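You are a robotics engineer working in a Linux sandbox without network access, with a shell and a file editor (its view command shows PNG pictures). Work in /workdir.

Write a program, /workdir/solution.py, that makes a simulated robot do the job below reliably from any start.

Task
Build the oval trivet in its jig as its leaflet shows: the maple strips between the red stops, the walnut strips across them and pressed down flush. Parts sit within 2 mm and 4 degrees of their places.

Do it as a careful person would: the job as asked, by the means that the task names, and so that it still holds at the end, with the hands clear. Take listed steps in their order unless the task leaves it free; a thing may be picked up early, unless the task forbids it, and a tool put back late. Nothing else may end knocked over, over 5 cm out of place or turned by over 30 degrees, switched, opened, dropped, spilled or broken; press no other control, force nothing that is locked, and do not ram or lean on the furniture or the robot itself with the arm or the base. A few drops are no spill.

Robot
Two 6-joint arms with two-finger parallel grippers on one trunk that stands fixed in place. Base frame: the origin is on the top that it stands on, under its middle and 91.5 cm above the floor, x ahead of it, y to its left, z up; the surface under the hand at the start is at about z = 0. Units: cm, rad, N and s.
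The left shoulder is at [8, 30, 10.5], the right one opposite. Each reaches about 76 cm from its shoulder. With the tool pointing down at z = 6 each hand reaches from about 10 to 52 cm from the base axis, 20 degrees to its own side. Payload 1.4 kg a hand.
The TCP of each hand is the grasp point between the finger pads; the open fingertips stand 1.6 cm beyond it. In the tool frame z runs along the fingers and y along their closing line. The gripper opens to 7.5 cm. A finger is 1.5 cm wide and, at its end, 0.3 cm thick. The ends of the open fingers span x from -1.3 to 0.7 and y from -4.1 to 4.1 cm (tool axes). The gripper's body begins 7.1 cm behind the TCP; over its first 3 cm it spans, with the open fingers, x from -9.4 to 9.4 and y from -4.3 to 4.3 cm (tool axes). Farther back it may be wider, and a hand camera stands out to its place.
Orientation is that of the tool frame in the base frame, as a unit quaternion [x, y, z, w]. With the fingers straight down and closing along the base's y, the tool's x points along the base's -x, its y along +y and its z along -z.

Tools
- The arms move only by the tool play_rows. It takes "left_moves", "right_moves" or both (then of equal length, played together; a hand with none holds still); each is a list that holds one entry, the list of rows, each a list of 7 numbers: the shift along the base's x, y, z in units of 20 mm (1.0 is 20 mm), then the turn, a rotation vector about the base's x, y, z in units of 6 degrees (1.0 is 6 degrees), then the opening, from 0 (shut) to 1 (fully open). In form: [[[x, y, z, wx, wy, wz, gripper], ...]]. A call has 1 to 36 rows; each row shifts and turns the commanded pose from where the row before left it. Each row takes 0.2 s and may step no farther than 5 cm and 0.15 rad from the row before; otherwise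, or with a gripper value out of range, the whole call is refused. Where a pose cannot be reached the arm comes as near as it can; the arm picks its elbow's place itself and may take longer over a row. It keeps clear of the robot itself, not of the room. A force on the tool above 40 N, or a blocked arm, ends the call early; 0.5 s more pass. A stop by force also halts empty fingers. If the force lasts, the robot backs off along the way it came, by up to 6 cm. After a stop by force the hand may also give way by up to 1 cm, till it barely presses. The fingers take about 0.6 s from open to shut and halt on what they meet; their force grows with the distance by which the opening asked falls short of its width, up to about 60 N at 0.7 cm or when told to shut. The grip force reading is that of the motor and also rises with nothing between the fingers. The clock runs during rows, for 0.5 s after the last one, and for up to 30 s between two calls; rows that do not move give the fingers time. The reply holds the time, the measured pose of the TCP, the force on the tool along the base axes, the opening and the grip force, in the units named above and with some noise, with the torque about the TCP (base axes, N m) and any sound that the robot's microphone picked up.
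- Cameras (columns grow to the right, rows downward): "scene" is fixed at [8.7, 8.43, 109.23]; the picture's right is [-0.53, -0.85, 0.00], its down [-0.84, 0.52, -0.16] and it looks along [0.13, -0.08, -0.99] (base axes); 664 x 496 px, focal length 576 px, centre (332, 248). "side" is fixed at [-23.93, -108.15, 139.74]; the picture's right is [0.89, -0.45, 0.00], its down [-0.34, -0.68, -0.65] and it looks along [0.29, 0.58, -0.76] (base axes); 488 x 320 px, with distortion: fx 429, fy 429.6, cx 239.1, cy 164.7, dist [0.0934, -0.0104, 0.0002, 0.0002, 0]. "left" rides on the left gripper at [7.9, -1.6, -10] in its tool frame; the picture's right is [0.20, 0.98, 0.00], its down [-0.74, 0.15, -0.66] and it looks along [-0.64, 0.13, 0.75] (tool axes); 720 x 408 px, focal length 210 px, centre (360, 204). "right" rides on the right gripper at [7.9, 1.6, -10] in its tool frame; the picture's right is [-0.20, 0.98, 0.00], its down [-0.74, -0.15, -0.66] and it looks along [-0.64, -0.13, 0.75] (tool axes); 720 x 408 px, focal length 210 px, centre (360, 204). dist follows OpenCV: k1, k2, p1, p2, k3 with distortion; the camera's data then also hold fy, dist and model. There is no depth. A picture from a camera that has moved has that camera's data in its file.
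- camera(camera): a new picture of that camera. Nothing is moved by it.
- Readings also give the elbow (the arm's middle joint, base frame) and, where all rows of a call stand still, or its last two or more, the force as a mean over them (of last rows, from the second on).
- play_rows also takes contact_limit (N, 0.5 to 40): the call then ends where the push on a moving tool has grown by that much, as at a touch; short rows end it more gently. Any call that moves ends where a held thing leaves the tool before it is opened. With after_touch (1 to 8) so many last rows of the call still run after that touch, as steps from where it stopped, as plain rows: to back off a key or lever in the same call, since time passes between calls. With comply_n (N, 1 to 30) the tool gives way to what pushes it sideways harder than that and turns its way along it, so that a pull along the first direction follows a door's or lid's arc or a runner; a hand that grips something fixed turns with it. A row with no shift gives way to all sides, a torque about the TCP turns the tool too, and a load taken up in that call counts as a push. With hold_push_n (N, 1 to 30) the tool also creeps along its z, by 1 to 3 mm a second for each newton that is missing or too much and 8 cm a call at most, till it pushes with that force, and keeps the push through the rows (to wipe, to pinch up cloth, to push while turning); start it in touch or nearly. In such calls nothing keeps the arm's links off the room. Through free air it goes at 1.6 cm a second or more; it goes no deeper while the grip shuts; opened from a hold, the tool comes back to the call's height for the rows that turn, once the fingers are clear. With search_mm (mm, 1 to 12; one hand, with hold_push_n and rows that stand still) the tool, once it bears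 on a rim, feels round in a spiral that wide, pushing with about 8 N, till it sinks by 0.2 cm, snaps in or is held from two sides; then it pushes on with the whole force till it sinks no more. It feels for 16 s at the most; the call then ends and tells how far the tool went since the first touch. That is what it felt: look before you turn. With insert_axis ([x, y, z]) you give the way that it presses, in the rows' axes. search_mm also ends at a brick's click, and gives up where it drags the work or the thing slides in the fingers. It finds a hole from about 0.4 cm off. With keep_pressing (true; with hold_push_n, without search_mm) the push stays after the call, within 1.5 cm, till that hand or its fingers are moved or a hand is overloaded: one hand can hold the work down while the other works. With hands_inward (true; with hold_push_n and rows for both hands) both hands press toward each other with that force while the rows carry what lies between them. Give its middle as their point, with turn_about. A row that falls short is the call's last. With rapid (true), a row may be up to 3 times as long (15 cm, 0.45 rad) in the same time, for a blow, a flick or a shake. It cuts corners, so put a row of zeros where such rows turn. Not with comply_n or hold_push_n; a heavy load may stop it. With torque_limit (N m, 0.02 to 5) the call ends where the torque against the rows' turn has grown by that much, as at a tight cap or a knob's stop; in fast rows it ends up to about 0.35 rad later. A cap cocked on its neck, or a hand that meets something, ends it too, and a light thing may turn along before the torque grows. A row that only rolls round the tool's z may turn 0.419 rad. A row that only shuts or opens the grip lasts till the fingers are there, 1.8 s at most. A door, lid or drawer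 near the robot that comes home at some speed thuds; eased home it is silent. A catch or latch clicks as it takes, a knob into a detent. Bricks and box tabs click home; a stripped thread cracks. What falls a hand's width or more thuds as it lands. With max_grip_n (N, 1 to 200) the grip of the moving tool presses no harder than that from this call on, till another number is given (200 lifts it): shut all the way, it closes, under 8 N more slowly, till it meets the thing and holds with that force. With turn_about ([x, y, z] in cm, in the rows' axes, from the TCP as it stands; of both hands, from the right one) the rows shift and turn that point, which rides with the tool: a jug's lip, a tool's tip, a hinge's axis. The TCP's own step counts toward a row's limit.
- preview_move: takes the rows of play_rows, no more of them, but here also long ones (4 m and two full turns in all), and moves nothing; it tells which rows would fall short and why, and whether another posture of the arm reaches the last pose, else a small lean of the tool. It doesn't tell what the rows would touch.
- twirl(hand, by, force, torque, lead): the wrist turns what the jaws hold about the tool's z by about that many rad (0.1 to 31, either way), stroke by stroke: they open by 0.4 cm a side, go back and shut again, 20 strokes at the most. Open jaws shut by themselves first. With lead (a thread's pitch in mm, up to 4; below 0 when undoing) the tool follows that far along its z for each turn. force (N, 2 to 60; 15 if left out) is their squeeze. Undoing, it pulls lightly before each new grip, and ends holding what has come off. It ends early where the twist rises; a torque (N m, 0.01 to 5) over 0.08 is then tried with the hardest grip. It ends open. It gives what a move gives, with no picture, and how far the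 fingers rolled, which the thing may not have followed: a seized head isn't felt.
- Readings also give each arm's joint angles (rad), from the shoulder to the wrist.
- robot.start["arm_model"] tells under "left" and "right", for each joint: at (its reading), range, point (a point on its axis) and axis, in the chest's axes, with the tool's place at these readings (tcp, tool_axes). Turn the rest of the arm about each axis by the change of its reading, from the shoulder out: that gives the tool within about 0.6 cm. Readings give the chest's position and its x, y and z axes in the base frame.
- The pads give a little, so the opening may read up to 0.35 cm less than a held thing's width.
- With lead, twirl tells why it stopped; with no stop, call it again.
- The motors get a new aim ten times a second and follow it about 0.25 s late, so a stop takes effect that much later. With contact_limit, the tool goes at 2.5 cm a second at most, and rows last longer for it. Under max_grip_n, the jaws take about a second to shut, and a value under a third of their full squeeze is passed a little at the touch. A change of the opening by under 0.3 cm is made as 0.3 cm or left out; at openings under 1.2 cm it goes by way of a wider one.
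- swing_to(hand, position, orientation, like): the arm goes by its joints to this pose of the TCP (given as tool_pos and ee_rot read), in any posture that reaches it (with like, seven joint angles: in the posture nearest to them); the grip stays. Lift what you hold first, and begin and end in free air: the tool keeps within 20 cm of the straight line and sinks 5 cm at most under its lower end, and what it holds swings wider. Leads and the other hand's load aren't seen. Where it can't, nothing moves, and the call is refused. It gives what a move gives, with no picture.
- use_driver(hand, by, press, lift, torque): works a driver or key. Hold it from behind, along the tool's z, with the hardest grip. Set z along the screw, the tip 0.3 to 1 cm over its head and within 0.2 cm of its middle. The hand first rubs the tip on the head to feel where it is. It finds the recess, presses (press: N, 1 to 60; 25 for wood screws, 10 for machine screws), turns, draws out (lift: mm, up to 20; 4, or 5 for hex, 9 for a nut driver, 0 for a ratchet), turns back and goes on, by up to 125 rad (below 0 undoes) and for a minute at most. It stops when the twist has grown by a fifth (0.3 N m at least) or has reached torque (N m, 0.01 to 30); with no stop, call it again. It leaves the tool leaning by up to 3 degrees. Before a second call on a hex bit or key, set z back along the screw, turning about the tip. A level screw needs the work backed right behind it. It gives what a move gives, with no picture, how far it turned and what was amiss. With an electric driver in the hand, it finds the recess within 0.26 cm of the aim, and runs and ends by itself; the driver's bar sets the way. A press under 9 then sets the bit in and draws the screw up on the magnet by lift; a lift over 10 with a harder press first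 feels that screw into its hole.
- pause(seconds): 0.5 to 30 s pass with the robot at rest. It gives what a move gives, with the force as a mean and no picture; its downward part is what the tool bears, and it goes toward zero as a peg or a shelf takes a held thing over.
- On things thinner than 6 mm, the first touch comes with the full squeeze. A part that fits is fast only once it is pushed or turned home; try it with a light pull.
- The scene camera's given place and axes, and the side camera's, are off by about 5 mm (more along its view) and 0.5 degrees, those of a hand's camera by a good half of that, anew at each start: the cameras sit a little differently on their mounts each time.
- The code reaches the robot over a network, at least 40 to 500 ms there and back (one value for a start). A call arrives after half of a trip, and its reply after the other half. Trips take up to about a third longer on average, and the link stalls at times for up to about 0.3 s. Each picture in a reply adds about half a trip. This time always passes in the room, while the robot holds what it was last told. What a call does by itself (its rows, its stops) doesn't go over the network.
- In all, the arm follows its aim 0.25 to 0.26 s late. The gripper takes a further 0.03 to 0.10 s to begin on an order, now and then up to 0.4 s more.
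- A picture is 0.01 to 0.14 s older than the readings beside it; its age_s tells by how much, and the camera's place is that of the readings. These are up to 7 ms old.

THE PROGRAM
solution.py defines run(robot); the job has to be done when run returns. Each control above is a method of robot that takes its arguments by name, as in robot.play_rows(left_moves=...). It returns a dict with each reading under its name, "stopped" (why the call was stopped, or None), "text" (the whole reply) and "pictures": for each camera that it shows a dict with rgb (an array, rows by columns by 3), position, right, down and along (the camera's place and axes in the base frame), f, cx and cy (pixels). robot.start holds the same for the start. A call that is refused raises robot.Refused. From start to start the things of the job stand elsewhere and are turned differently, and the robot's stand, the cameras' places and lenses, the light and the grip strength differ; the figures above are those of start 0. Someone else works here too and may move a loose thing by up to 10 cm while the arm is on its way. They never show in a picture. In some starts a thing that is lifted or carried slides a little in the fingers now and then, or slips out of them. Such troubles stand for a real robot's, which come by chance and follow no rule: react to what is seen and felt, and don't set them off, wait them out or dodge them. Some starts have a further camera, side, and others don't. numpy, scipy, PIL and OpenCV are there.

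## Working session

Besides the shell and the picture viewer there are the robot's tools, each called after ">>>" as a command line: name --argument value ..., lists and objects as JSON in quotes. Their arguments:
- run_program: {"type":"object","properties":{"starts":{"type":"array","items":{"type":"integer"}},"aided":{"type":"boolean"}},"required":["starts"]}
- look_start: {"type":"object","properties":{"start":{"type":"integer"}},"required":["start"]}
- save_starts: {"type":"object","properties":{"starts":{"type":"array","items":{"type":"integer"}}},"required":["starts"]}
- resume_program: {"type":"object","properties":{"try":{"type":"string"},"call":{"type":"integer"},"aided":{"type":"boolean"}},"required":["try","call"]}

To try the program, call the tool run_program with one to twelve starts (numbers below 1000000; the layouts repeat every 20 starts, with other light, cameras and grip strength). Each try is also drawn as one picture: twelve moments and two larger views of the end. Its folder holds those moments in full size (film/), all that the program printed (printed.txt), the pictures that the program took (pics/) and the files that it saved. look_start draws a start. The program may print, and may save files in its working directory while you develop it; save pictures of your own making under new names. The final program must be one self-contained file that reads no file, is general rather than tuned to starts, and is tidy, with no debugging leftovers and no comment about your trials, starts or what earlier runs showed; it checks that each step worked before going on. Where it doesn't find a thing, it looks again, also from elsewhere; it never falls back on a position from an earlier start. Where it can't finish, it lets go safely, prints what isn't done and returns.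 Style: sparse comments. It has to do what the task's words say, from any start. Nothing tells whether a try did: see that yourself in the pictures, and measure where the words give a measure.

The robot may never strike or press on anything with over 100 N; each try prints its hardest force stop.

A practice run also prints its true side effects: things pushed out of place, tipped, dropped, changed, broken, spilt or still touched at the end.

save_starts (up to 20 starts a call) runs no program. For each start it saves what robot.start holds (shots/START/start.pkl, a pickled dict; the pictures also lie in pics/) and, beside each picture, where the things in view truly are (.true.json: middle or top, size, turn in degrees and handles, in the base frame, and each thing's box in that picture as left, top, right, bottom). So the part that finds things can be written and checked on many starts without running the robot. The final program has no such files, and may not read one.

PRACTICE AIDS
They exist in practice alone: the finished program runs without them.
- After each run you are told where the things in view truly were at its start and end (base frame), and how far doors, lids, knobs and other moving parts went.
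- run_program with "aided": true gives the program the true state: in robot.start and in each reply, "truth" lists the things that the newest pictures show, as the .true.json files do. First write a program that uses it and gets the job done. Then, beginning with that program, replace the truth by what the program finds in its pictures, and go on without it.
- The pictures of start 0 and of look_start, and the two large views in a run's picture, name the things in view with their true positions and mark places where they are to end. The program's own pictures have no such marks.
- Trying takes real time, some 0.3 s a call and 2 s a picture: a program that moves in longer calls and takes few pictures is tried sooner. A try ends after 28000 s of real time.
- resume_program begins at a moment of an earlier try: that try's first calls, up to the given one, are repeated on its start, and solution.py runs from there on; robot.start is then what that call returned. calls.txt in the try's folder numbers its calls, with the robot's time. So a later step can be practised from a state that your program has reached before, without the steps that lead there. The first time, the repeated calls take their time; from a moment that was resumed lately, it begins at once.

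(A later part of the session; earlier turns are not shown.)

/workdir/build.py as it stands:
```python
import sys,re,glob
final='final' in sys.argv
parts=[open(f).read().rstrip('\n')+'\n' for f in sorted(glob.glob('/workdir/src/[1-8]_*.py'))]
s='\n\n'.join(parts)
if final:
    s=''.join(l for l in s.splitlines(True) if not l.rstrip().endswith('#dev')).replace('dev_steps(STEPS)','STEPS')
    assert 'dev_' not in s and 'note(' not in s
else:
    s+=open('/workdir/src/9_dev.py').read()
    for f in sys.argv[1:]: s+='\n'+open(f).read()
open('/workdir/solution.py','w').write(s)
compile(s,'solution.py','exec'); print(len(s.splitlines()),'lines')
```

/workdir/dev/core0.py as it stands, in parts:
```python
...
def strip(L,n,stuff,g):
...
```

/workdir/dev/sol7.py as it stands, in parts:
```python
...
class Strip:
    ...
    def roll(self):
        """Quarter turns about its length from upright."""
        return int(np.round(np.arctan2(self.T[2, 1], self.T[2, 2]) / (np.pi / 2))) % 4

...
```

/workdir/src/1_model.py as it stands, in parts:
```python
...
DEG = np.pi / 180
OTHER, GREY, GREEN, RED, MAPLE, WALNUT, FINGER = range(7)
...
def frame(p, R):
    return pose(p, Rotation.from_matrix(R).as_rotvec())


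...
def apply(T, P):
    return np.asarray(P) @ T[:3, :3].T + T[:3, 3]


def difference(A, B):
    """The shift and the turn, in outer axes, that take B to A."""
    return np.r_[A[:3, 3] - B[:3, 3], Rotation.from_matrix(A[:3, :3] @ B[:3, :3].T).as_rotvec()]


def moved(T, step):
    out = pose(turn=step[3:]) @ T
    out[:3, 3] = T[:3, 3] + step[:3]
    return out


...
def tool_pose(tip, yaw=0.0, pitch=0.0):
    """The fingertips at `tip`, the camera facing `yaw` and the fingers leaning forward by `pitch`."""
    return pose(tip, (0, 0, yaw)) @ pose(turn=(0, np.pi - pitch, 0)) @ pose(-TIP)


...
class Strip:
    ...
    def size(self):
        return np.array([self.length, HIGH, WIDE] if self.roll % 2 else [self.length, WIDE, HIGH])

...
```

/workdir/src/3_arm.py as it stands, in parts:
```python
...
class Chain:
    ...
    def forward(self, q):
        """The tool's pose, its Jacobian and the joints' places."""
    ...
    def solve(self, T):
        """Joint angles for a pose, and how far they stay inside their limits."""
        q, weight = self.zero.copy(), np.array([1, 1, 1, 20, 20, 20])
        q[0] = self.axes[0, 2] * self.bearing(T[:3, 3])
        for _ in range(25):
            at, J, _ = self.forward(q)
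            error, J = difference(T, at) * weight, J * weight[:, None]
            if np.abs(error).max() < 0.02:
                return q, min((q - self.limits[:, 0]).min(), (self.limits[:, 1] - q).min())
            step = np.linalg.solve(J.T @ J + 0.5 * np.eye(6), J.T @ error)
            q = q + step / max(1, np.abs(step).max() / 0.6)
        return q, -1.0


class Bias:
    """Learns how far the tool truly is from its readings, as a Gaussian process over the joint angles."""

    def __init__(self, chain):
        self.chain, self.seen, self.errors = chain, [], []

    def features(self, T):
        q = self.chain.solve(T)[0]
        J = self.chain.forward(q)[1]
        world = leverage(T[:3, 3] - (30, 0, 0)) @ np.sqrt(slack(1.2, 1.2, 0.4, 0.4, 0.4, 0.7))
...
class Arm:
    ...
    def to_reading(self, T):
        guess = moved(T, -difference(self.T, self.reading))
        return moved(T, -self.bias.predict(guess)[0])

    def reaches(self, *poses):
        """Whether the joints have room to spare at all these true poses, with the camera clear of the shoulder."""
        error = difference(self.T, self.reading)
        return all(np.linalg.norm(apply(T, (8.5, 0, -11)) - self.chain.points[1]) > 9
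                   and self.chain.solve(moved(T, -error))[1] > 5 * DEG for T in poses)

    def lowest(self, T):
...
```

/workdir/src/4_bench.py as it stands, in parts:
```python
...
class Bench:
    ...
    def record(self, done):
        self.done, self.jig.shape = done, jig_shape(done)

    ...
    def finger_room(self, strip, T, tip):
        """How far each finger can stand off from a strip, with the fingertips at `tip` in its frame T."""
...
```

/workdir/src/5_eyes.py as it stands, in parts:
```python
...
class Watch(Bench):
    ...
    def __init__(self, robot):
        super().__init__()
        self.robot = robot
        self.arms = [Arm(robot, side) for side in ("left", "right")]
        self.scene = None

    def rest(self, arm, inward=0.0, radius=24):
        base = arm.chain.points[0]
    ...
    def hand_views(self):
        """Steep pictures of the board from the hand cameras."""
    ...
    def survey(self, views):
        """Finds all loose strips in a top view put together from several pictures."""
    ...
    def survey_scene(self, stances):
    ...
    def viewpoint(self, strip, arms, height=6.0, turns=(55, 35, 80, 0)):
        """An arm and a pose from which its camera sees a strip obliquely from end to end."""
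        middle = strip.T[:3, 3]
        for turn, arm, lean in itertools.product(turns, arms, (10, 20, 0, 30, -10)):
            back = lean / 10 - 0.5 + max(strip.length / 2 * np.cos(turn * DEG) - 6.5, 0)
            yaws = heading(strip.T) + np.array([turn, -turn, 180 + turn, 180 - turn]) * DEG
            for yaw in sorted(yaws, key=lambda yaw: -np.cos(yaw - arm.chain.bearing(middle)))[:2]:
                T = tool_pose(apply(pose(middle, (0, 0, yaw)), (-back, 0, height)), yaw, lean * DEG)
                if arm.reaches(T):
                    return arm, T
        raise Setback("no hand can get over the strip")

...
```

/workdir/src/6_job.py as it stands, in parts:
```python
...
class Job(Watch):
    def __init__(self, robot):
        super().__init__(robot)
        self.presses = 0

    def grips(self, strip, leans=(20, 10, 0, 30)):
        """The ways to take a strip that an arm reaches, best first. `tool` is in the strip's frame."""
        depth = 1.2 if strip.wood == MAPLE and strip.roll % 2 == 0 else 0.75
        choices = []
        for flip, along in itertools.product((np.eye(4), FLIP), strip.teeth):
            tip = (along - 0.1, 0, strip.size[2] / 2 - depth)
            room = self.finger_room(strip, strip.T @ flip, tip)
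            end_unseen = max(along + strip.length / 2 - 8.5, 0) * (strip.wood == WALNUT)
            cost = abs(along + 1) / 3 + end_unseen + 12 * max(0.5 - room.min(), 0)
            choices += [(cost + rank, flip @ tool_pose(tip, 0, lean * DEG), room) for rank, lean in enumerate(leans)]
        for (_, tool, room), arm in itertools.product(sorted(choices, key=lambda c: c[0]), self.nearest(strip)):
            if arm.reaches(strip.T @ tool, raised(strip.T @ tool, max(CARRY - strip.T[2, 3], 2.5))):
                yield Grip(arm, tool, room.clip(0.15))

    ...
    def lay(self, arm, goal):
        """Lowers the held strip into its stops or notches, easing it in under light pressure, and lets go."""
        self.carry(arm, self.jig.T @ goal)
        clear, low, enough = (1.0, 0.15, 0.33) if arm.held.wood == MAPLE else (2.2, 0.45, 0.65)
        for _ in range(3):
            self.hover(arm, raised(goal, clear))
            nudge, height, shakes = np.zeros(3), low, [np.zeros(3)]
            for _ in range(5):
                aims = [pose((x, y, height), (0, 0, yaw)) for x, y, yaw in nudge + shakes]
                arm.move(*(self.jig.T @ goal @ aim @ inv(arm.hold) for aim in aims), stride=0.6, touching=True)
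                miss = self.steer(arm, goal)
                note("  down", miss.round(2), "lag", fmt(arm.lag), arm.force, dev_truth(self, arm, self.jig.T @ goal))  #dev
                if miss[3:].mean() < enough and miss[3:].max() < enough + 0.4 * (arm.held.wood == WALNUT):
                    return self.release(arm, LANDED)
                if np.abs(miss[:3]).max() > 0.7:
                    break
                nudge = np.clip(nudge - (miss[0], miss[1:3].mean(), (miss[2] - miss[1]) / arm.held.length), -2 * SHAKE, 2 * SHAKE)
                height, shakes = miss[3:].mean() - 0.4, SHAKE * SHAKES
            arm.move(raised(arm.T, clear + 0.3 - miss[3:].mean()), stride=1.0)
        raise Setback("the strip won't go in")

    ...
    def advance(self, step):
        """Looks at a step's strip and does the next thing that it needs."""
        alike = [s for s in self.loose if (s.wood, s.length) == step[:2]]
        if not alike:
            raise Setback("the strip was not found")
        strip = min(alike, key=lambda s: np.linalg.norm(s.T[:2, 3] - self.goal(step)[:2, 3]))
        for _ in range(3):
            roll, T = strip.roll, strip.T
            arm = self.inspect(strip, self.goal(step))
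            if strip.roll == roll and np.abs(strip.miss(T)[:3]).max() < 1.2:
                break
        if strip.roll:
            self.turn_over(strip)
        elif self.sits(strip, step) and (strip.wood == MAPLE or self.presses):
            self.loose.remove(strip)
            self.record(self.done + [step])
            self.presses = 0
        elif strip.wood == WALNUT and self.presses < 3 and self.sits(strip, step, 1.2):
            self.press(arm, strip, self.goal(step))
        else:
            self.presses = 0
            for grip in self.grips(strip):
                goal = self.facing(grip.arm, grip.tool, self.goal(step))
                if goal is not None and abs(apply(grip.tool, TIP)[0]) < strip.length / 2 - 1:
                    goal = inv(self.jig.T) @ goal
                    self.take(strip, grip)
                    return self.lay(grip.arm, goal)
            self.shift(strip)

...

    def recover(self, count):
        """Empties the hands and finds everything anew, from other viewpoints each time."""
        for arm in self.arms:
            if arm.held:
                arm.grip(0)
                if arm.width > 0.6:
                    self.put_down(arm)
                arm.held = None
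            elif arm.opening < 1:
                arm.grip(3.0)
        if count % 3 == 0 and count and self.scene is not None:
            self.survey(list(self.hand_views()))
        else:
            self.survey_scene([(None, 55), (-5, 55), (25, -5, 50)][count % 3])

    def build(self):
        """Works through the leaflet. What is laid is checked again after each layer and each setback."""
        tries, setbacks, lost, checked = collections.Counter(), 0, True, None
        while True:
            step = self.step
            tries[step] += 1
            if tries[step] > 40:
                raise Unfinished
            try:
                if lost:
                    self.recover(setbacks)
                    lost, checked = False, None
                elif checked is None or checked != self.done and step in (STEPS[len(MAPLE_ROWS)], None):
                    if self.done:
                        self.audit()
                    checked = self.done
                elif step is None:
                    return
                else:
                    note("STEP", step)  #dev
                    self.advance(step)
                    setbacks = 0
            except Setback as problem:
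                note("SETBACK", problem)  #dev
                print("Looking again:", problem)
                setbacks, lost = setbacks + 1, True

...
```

```bash
cd /workdir && python3 - <<'E'
from dev.sub import sub
sub('src/3_arm.py','''        return q, -1.0

''','''        return q, -1.0

    def allows(self, T):
        """Whether a pose leaves the joints room, the hand clear of the arm's base and its camera of the upper arm."""
        q, room = self.solve(T)
        shoulder, elbow = self.forward(q)[2][1:3]
        hand, camera = apply(T, [(-3, 0, -4.5), (7.1, -2 * np.sign(shoulder[1]), -12.5)])
        upper_arm = np.linspace(shoulder, elbow, 20)
        return (room > 5 * DEG and np.linalg.norm(hand - shoulder + (0, 0, 2.2)) > 12.5
                and np.linalg.norm(camera - upper_arm, axis=1).min() > 8.1)

''')
sub('src/3_arm.py','''        """Whether the joints have room to spare at all these true poses, with the camera clear of the shoulder."""
        error = difference(self.T, self.reading)
        return all(np.linalg.norm(apply(T, (8.5, 0, -11)) - self.chain.points[1]) > 9
                   and self.chain.solve(moved(T, -error))[1] > 5 * DEG for T in poses)
''','''        return all(self.chain.allows(self.to_reading(T)) for T in poses)
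''')
E
python3 build.py; cat dev/t_reach.py; grep -n "SETBACK\|STOPPED\|take " runs/016_start4/log.txt | sed -n 1,200p | grep -v "take error" | tail -40 | cut -c1-250
```

```text
1519 lines
import sys,glob,json,pickle,numpy as np
sys.path.insert(0,'/workdir/dev'); from replay import load
G=load(); globals().update({k:v for k,v in G.items() if not k.startswith('__')})
class R:
    def __init__(s,st): s.start=st
KIT={(MAPLE,23.8):[(3.5,17.2)],(MAPLE,21.2):[(4.5,21.6),(3.5,34.8)],(MAPLE,14.2):[(-3.7,26),(8.5,30.4)],(WALNUT,20.0):[(5,-21.6),(3.5,-34.8)],(WALNUT,17.2):[(1.5,-17.2),(6.5,-30.4)],(WALNUT,10.6):[(-4,-26),(10.5,-26)]}
st=pickle.load(open('/workdir/shots/0/start.pkl','rb'))
for jig in ((27.5,-5),(32.5,-10),(27.5,-10),(32.5,5),(32.5,0),(32.5,-5),(27.5,10),(37.5,0),(22.5,0)):
  for dx in (0,):
    job=Job(R(st)); job.jig.T=job.board.T=pose((jig[0]+dx,jig[1],0))
    for (w,L),ps in KIT.items():
        for p in ps: job.loose.append(Strip(w,L,job.jig.T@pose((*p,2.1))))
    out=[]
    for step in STEPS:
        s=min([s for s in job.loose if (s.wood,s.length)==step[:2]],key=lambda s:np.linalg.norm(s.T[:2,3]-job.goal(step)[:2,3]))
        txt='SHIFT'
        for g in job.grips(s):
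            if job.facing(g.arm,g.tool,job.goal(step)) is not None and abs(apply(g.tool,TIP)[0])<s.length/2-1:
                txt=f"{g.arm.side[0]}{apply(g.tool,TIP)[0]:+.1f}/{np.arcsin(abs(g.tool[0,2]))/DEG:.0f}"; break
        usual=tool_pose((-1.7,0,0),0,20*DEG)
        out.append(txt+'('+''.join(a.side[0] for a in job.arms if job.facing(a,usual,job.goal(step)) is not None)+')')
        job.loose.remove(s); job.record(job.done+[step])
    print(jig,*out)
308:227 SETBACK out of reach
326:238 take right [1.09 0.00 0.03 | 0.0 -20.0 0.0] [1. 1.]
329:241 STOPPED right None ["right hand out of reach, approached as far as the arm can: row 2 (row 2: the arm would meet the robot's body; short by 0.8 cm and 0.0 rad)"]
330:241 SETBACK out of reach
348:255 take right [1.09 0.00 0.03 | 0.0 -20.0 0.0] [1. 1.]
351:258 STOPPED right None ["right hand out of reach, approached as far as the arm can: row 2 (row 2: the arm would meet the robot's body; short by 0.8 cm and 0.0 rad)"]
352:258 SETBACK out of reach
381:286 take right [1.09 0.00 0.03 | 0.0 -20.0 0.0] [1. 1.]
382:287 STOPPED right None ["right hand out of reach, approached as far as the arm can: row 16 (row 16: the arm would meet the robot's body; short by 0.3 cm and 0.0 rad)"]
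383:287 SETBACK out of reach
401:298 take right [1.09 0.00 0.03 | 0.0 -20.0 0.0] [1. 1.]
404:301 STOPPED right None ["right hand out of reach, approached as far as the arm can: row 2 (row 2: the arm would meet the robot's body; short by 0.8 cm and 0.0 rad)"]
405:301 SETBACK out of reach
423:315 take right [1.09 0.00 0.03 | 0.0 -20.0 0.0] [1. 1.]
426:318 STOPPED right None ["right hand out of reach, approached as far as the arm can: row 2 (row 2: the arm would meet the robot's body; short by 0.8 cm and 0.0 rad)"]
427:318 SETBACK out of reach
456:346 take right [1.09 0.00 0.03 | 0.0 -20.0 0.0] [1. 1.]
459:349 STOPPED right None ["right hand out of reach, approached as far as the arm can: row 2 (row 2: the arm would meet the robot's body; short by 0.8 cm and 0.0 rad)"]
460:349 SETBACK out of reach
478:360 take right [1.09 0.00 0.03 | 0.0 -20.0 0.0] [1. 1.]
481:363 STOPPED right None ["right hand out of reach, approached as far as the arm can: row 2 (row 2: the arm would meet the robot's body; short by 0.8 cm and 0.0 rad)"]
482:363 SETBACK out of reach
500:377 take right [1.09 0.00 0.03 | 0.0 -20.0 0.0] [1. 1.]
503:380 STOPPED right None ["right hand out of reach, approached as far as the arm can: row 2 (row 2: the arm would meet the robot's body; short by 0.8 cm and 0.0 rad)"]
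504:380 SETBACK out of reach
533:408 take right [1.09 0.00 0.03 | 0.0 -20.0 0.0] [1. 1.]
536:411 STOPPED right None ["right hand out of reach, approached as far as the arm can: row 2 (row 2: the arm would meet the robot's body; short by 0.8 cm and 0.0 rad)"]
537:411 SETBACK out of reach
555:422 take right [1.09 0.00 0.03 | 0.0 -20.0 0.0] [1. 1.]
558:425 STOPPED right None ["right hand out of reach, approached as far as the arm can: row 2 (row 2: the arm would meet the robot's body; short by 0.8 cm and 0.0 rad)"]
559:425 SETBACK out of reach
577:439 take right [1.09 0.00 0.03 | 0.0 -20.0 0.0] [1. 1.]
580:442 STOPPED right None ["right hand out of reach, approached as far as the arm can: row 1 (row 1: the arm would meet the robot's body; short by 0.3 cm and 0.0 rad)"]
581:442 SETBACK out of reach
610:470 take right [1.09 0.00 0.03 | 0.0 -20.0 0.0] [1. 1.]
613:473 STOPPED right None ["right hand out of reach, approached as far as the arm can: row 2 (row 2: the arm would meet the robot's body; short by 0.8 cm and 0.0 rad)"]
614:473 SETBACK out of reach
632:484 take right [1.09 0.00 0.03 | 0.0 -20.0 0.0] [1. 1.]
635:487 STOPPED right None ["right hand out of reach, approached as far as the arm can: row 2 (row 2: the arm would meet the robot's body; short by 0.8 cm and 0.0 rad)"]
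636:487 SETBACK out of reach
```

```bash
cd /workdir && time python3 dev/t_reach.py; sed -n 1,80p dev/replay.py; grep -n "" runs/016_start4/log.txt | sed -n 255,310p | cut -c1-220
```

```text
(27.5, -5) l-0.1/20(lr) l-0.1/20(lr) l-0.1/20(lr) l-0.1/20(lr) l-0.1/20(lr) r-1.8/20(lr) r-1.8/20(lr) r-1.8/20(lr) r-1.8/20(lr) r+1.6/10(lr) r-1.8/20(lr)
(32.5, -10) l-0.1/20(lr) l-0.1/20(lr) l-0.1/20(lr) l-0.1/20(lr) l-0.1/20(lr) r-1.8/20(lr) r-1.8/20(lr) r-1.8/20(lr) r-1.8/20(r) r-1.8/20(lr) r-1.8/20(r)
(27.5, -10) l-0.1/20(lr) l-0.1/20(lr) l-0.1/20(lr) l-0.1/20(lr) l-0.1/20(lr) r-1.8/20(lr) r-1.8/20(lr) r-1.8/20(lr) r-1.8/20(lr) r+1.6/10(lr) r-1.8/20(r)
(32.5, 5) l-0.1/20(lr) l-0.1/20(lr) l-0.1/20(lr) l-0.1/20(lr) l-0.1/20(lr) r-1.8/20(lr) r-1.8/20(lr) r-1.8/20(lr) r-1.8/20(lr) r-1.8/20(lr) r-1.8/20(lr)
(32.5, 0) l-0.1/20(lr) l-0.1/20(lr) l-0.1/20(lr) l-0.1/20(lr) l-0.1/20(lr) r-1.8/20(lr) r-1.8/20(lr) r-1.8/20(lr) r-1.8/20(lr) r-1.8/20(lr) r-1.8/20(lr)
(32.5, -5) l-0.1/20(lr) l-0.1/20(lr) l-0.1/20(lr) l-0.1/20(lr) l-0.1/20(lr) r-1.8/20(lr) r-1.8/20(lr) r-1.8/20(lr) r-1.8/20(lr) r+1.6/20(lr) r-1.8/20(lr)
(27.5, 10) l-0.1/20(lr) l-0.1/20(lr) l-0.1/20(lr) l+3.3/20(lr) l-0.1/20(lr) r-1.8/20(lr) r-1.8/20(lr) l-1.8/20(lr) r-1.8/20(lr) l-1.8/30(l) r-1.8/20(lr)
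(37.5, 0) l-0.1/20(lr) l-0.1/20(lr) l-0.1/20(lr) l-0.1/20(lr) l-0.1/20(lr) r-1.8/20(lr) r-1.8/20(lr) r-1.8/20(lr) r-1.8/20(lr) r-1.8/20(lr) r-1.8/20(lr)
(22.5, 0) l-0.1/20(lr) l-0.1/20(lr) l-0.1/10(lr) l+3.3/0(lr) l-0.1/20(lr) r-1.8/20(lr) r-1.8/0(lr) r-1.8/20(lr) r-1.8/20(lr) r+1.6/0(lr) r-1.8/20(lr)
"""python3 dev/replay.py RUN_DIR [upto] [own]: runs solution.py (or the run's own copy) against recorded replies."""
import sys,os,pickle,cv2,numpy as np
def replies(d):
    with open(d+'/log.pkl','rb') as f:
        while True:
            try: name,r=pickle.load(f)
            except EOFError: return
            for p in r['pictures'].values(): p['rgb']=cv2.imdecode(p['rgb'],1)
            yield name,r
class Done(BaseException): pass
class Fake:
    class Refused(Exception): pass
    def __init__(s,d,G,upto=10**9): s.it=replies(d); s.G=G; s.start=next(s.it)[1]; s.upto=upto
    def __getattr__(s,name):
        def call(**kw):
            s.G['DEV']['n']+=1
            n,r=next(s.it,(None,None))
            if n!=name or s.G['DEV']['n']>s.upto: print('end of replay',s.G['DEV']['n'],n,name); raise Done
            if r.get('truth'): s.G['DEV']['truth']=r['truth']
            return r
        return call
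def load(path='/workdir/solution.py'):
    G={}; exec(compile(open(path).read(),path,'exec'),G); G['DEV']['replay']=True; return G
if __name__=='__main__':
    d=os.path.abspath(sys.argv[1]); G=load(d+'/solution.py' if 'own' in sys.argv else '/workdir/solution.py')
    os.makedirs('/workdir/view/rp',exist_ok=True); os.chdir('/workdir/view/rp'); os.system('rm -rf ov')
    try: G['run'](Fake(d,G,int(sys.argv[2]) if len(sys.argv)>2 else 10**9))
    except Done: pass
255:190   sits? [ 0.03  0.05  0.02 -0.13 -0.12] 0.8 TRUE [0. 0. 0.] yaw 0.0 tilt 0
256:192     look r [0.01 -0.04 -0.05 | 0.1 0.0 -0.1] sd 0.26 0.77 17:0.84/65 10:0.69/88 17:0.44/95 board:0.66/158 jig:0.79/1746 fingers:0.12/66
257:193   pressed lag [0.03 0.07 -0.66 | -0.6 0.2 -0.0] [-2.9  0.  19.5]
258:194 STEP (5, 17.2, 1.5)
259:196     look r [-0.01 -0.05 -0.01 | -0.1 0.1 0.0] sd 0.23 0.72 17:0.82/157 board:0.75/266 jig:0.71/1405 fingers:0.86/114
260:196   rolls 0:0.79/156/0.94=0.00 0:0.22/200/0.80=-1.02 0:0.54/200/0.84=-0.70 1:0.29/225/0.74=-1.08 2:0.36/160/0.86=-0.77 3:0.35/240/0.74=-0.99
261:196   pitches [1.36 1.38 0.   0.75 0.98]
262:196   sits? [ 0.03  0.04 -0.01 -0.13 -0.05] 0.82 TRUE [-0. -0.  0.] yaw 0.0 tilt 0
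263:196 STEP (5, 17.2, -1.5)
264:198     look r [0.01 -0.00 -0.03 | 0.1 0.0 -0.1] sd 0.26 0.69 17:0.83/208 10:0.80/109 10:0.83/150 board:0.39/201 fingers:0.73/114
265:198   rolls 0:0.82/206/0.91=0.00 1:0.18/224/0.84=-0.96 2:0.53/223/0.85=-0.42 3:0.15/226/0.76=-0.94
266:198   pitches [1.3  1.13 0.   0.87 1.24]
267:198   sits? [  6.59 -25.36 -25.33  -1.4   -1.4 ] 0.83 TRUE [0.  3.4 0. ] yaw 0.0 tilt 0
268:198   sits? [  6.59 -25.36 -25.33  -1.4   -1.4 ] 0.83 TRUE [0.  3.4 0. ] yaw 0.0 tilt 0
269:198 take right [-2.31 0.00 0.03 | 0.0 -20.0 0.0] [1. 1.]
270:200     look r [0.00 0.01 -0.00 | -0.1 -0.0 0.0] sd 0.24 0.84 17:0.81/168 10:0.90/81 10:0.89/70 board:0.89/143 jig:0.78/182 fingers:0.63/113
271:200   take error 2.2 [0.07 0.01 0.10 | 0.3 0.0 0.8] 0.81
272:202     look r [0.01 0.00 -0.02 | 0.0 -0.0 -0.0] sd 0.19 0.85 17:0.78/193 10:0.89/107 board:0.95/140 jig:0.87/141 fingers:0.67/113
273:202   take error 0 [0.06 0.06 0.23 | 0.3 0.3 0.1] 0.78
274:204     look r [-0.02 -0.01 -0.03 | 0.0 0.0 -0.1] sd 0.14 0.85 17:0.76/186 10:0.91/104 board:0.93/140 jig:0.88/141 fingers:0.67/113
275:204   take error 0 [0.08 0.04 0.07 | 0.1 0.1 0.1] 0.76
276:205   width 1.12 lag [0.10 -0.02 0.02 | 0.1 0.1 0.1]
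277:207     look r [0.03 -0.05 -0.03 | -0.1 -0.0 -0.1] sd 0.24 0.76 10:0.74/150 10:0.87/73 H17:0.51/132 board:0.90/144 jig:0.74/1659 fingers:0.52/114 hold [-0.03 0.01 0.01 | 0.0 -0.0 0.1]
278:207   slid? 0.54 0.55 -0.02 [-0.00 -0.00 0.03 | -0.1 -0.3 -0.0]
279:209     look r [0.01 0.04 0.02 | 0.0 -0.0 0.1] sd 0.16 0.73 10:0.76/150 10:0.84/80 H17:0.53/129 board:0.91/144 jig:0.71/1723 fingers:0.52/114 hold [0.02 -0.00 -0.01 | -0.0 -0.0 0.0]
280:209   slid? 0.53 0.53 0.01 [-0.02 -0.00 -0.01 | -0.2 0.5 -0.1]
281:209   hover miss [-0.11 -0.09 -0.11 -0.06 -0.08] TRUE [-0.2 -0.1  0.1] yaw 0.0 tilt 0
282:211     look r [0.03 -0.05 -0.00 | -0.0 -0.0 -0.1] sd 0.17 0.74 10:0.72/140 10:0.80/76 H17:0.69/116 board:0.90/130 jig:0.72/1786 fingers:0.48/113 hold [-0.00 -0.00 -0.00 | -0.0 -0.0 -0.0]
283:211   slid? 0.69 0.65 -0.05 [-0.01 0.00 0.04 | -0.0 -0.1 -0.0]
284:211   down [ 0.09 -0.01 -0.02  0.58  0.6 ] lag [-0.05 -0.07 -0.12 | 0.3 0.0 -0.1] [-0.1  0.   4.3] TRUE [ 0.  -0.   0.7] yaw 0.0 tilt 0
285:214 STEP (5, 17.2, -1.5)
286:216     look r [0.02 0.06 -0.04 | 0.0 -0.1 0.1] sd 0.22 0.67 10:0.82/71 17:0.77/166 board:0.53/225 jig:0.67/1399 fingers:0.84/117
287:216   rolls 0:0.81/162/0.97=0.00 0:0.78/163/0.92=-0.11 0:0.42/181/0.85=-0.82 1:0.18/219/0.71=-1.18 2:0.45/123/0.90=-0.52 3:0.31/239/0.71=-1.16
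288:216   pitches [1.17 1.16 0.   0.8  1.05]
289:216   sits? [ 0.04  0.07  0.01 -0.22 -0.07] 0.77 TRUE [0. 0. 0.] yaw 0.0 tilt 0
290:216   sits? [ 0.04  0.07  0.01 -0.22 -0.07] 0.77 TRUE [0. 0. 0.] yaw 0.0 tilt 0
291:218     look r [0.01 -0.00 -0.02 | -0.0 0.0 -0.1] sd 0.22 0.76 10:0.81/127 10:0.81/87 17:0.61/83 board:0.68/146 jig:0.77/1777 fingers:0.13/66
292:219   pressed lag [0.08 0.02 -0.50 | -0.2 0.1 -0.1] [-4.1 -1.9 22.1]
293:220 STEP (5, 17.2, -1.5)
294:222     look r [-0.00 0.02 -0.03 | 0.0 -0.1 0.0] sd 0.20 0.69 10:0.85/81 17:0.81/157 board:0.70/226 jig:0.67/1382 fingers:0.87/118
295:222   rolls 0:0.80/158/0.97=0.00 0:0.07/192/0.80=-1.11 0:0.54/201/0.84=-0.73 1:0.26/208/0.72=-1.05 2:0.42/122/0.86=-0.66 3:0.32/246/0.71=-1.12
296:222   pitches [1.26 1.27 0.   0.74 0.95]
297:222   sits? [ 0.06  0.07  0.01 -0.22 -0.01] 0.81 TRUE [ 0. -0.  0.] yaw 0.0 tilt 0
298:222 STEP (5, 10.6, 2.5)
299:224     look r [0.01 0.00 -0.01 | -0.1 0.0 0.2] sd 0.30 0.63 10:0.84/145 10:0.92/101 board:0.34/224 jig:0.67/89 fingers:0.86/118
300:224   rolls 0:0.84/145/0.91=0.00 1:0.21/154/0.75=-1.00 2:0.55/167/0.86=-0.50 3:0.22/146/0.77=-0.98
301:224   pitches [2.23 1.61 0.   0.84 1.06]
302:224   sits? [ -3.98 -34.65 -34.64  -1.4   -1.4 ] 0.84 TRUE [ 0.  -3.4  0. ] yaw 0.0 tilt 0
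303:224   sits? [ -3.98 -34.65 -34.64  -1.4   -1.4 ] 0.84 TRUE [ 0.  -3.4  0. ] yaw 0.0 tilt 0
304:224 take right [1.09 0.00 0.03 | 0.0 -20.0 0.0] [1. 1.]
305:226     look r [0.02 0.05 -0.09 | 0.2 -0.2 0.1] sd 0.27 0.72 10:0.86/130 board:0.51/184 jig:0.74/903 fingers:0.81/118
306:226   take error 2.2 [0.08 0.02 0.11 | 0.3 0.1 0.7] 0.86
307:227 STOPPED right None ["right hand out of reach, approached as far as the arm can: row 1 (row 1: the arm would meet the robot's body; short by 0.3 cm and 0.0 rad)"]
308:227 SETBACK out of reach
309:233 survey kit [ 27.69 -11.56] 0 10.6:[ -3.9 -25.9   2.1]@-0 10.6:[ 10.6 -25.9   2.1]@-0
310:236     look r [0.04 -0.00 -0.03 | -0.0 -0.1 -0.0] sd 0.22 0.69 10:0.70/129 board:0.70/234 jig:0.69/1529 fingers:0.86/117
real	0m7.824s
user	0m7.917s
sys	0m0.100s
```

```bash
cd /workdir && python3 - <<'E'
from dev.sub import sub
sub('src/6_job.py','''            tip = (along - 0.1, 0, strip.size[2] / 2 - depth)
            room = self.finger_room(strip, strip.T @ flip, tip)
            end_unseen = max(along + strip.length / 2 - 8.5, 0) * (strip.wood == WALNUT)
            cost = abs(along + 1) / 3 + end_unseen + 12 * max(0.5 - room.min(), 0)
            choices += [(cost + rank, flip @ tool_pose(tip, 0, lean * DEG), room) for rank, lean in enumerate(leans)]
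''','''            height = strip.size[2] / 2 - depth
            room = self.finger_room(strip, strip.T @ flip, (along, 0, height))
            end_unseen = max(along + strip.length / 2 - 8.5, 0) * (strip.wood == WALNUT)
            cost = abs(along + 1) / 3 + end_unseen + 12 * max(0.5 - room.min(), 0)
            for rank, lean in enumerate(leans):
                tool = flip @ tool_pose((along + (lean - 11) / 50, 0, height), 0, lean * DEG)
                choices.append((cost + rank + self.random.uniform(0, 3) * (self.setbacks // 2), tool, room))
''')
sub('src/6_job.py','''        self.presses = 0

    def grips(self, strip, leans=(20, 10, 0, 30)):
        """The ways to take a strip that an arm reaches, best first. `tool` is in the strip's frame."""
''','''        self.presses, self.random = 0, np.random.default_rng(0)

    def grips(self, strip, leans=(20, 10, 0, 30)):
        """The ways to take a strip, best first, or shuffled after repeated setbacks. `tool` is in the strip's frame."""
''')
sub('src/6_job.py','''        clear, low, enough = (1.0, 0.15, 0.33) if arm.held.wood == MAPLE else (2.2, 0.45, 0.65)
        for _ in range(3):
''','''        clear, low, limits = (1.0, 0.15, (0.33,) * 3) if arm.held.wood == MAPLE else (2.2, 0.45, (0.65, 0.95, 0.95))
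        for enough in limits:
''')
sub('src/6_job.py','''            self.record(self.done + [step])
            self.presses = 0
''','''            self.record(self.done + [step])
            self.presses = self.setbacks = 0
''')
sub('src/6_job.py','''    def recover(self, count):''','''    def recover(self):''')
sub('src/6_job.py','''        if count % 3 == 0 and count and self.scene is not None:
            self.survey(list(self.hand_views()))
        else:
            self.survey_scene([(None, 55), (-5, 55), (25, -5, 50)][count % 3])
''','''        if self.setbacks % 3 == 0 and self.scene is not None:
            self.survey(list(self.hand_views()))
        else:
            self.survey_scene([(None, 55), (-5, 55), (25, -5, 50)][self.setbacks % 3])
''')
sub('src/6_job.py','''        tries, setbacks, lost, checked = collections.Counter(), 0, True, None''','''        tries, lost, checked = collections.Counter(), True, None''')
sub('src/6_job.py','''self.recover(setbacks)''','''self.recover()''')
sub('src/6_job.py','''                    self.advance(step)
                    setbacks = 0
''','''                    self.advance(step)
''')
sub('src/6_job.py','''                setbacks, lost = setbacks + 1, True''','''                self.setbacks, lost = self.setbacks + 1, True''')
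sub('src/5_eyes.py','''        self.scene = None

    def rest''','''        self.scene, self.setbacks = None, 0

    def rest''')
sub('src/5_eyes.py','''itertools.product(turns, arms, (10, 20, 0, 30, -10)):''','''itertools.product(np.roll(turns, -(self.setbacks // 2)), arms, (10, 20, 0, 30, -10)):''')
E
python3 build.py
```

```text
1520 lines
```

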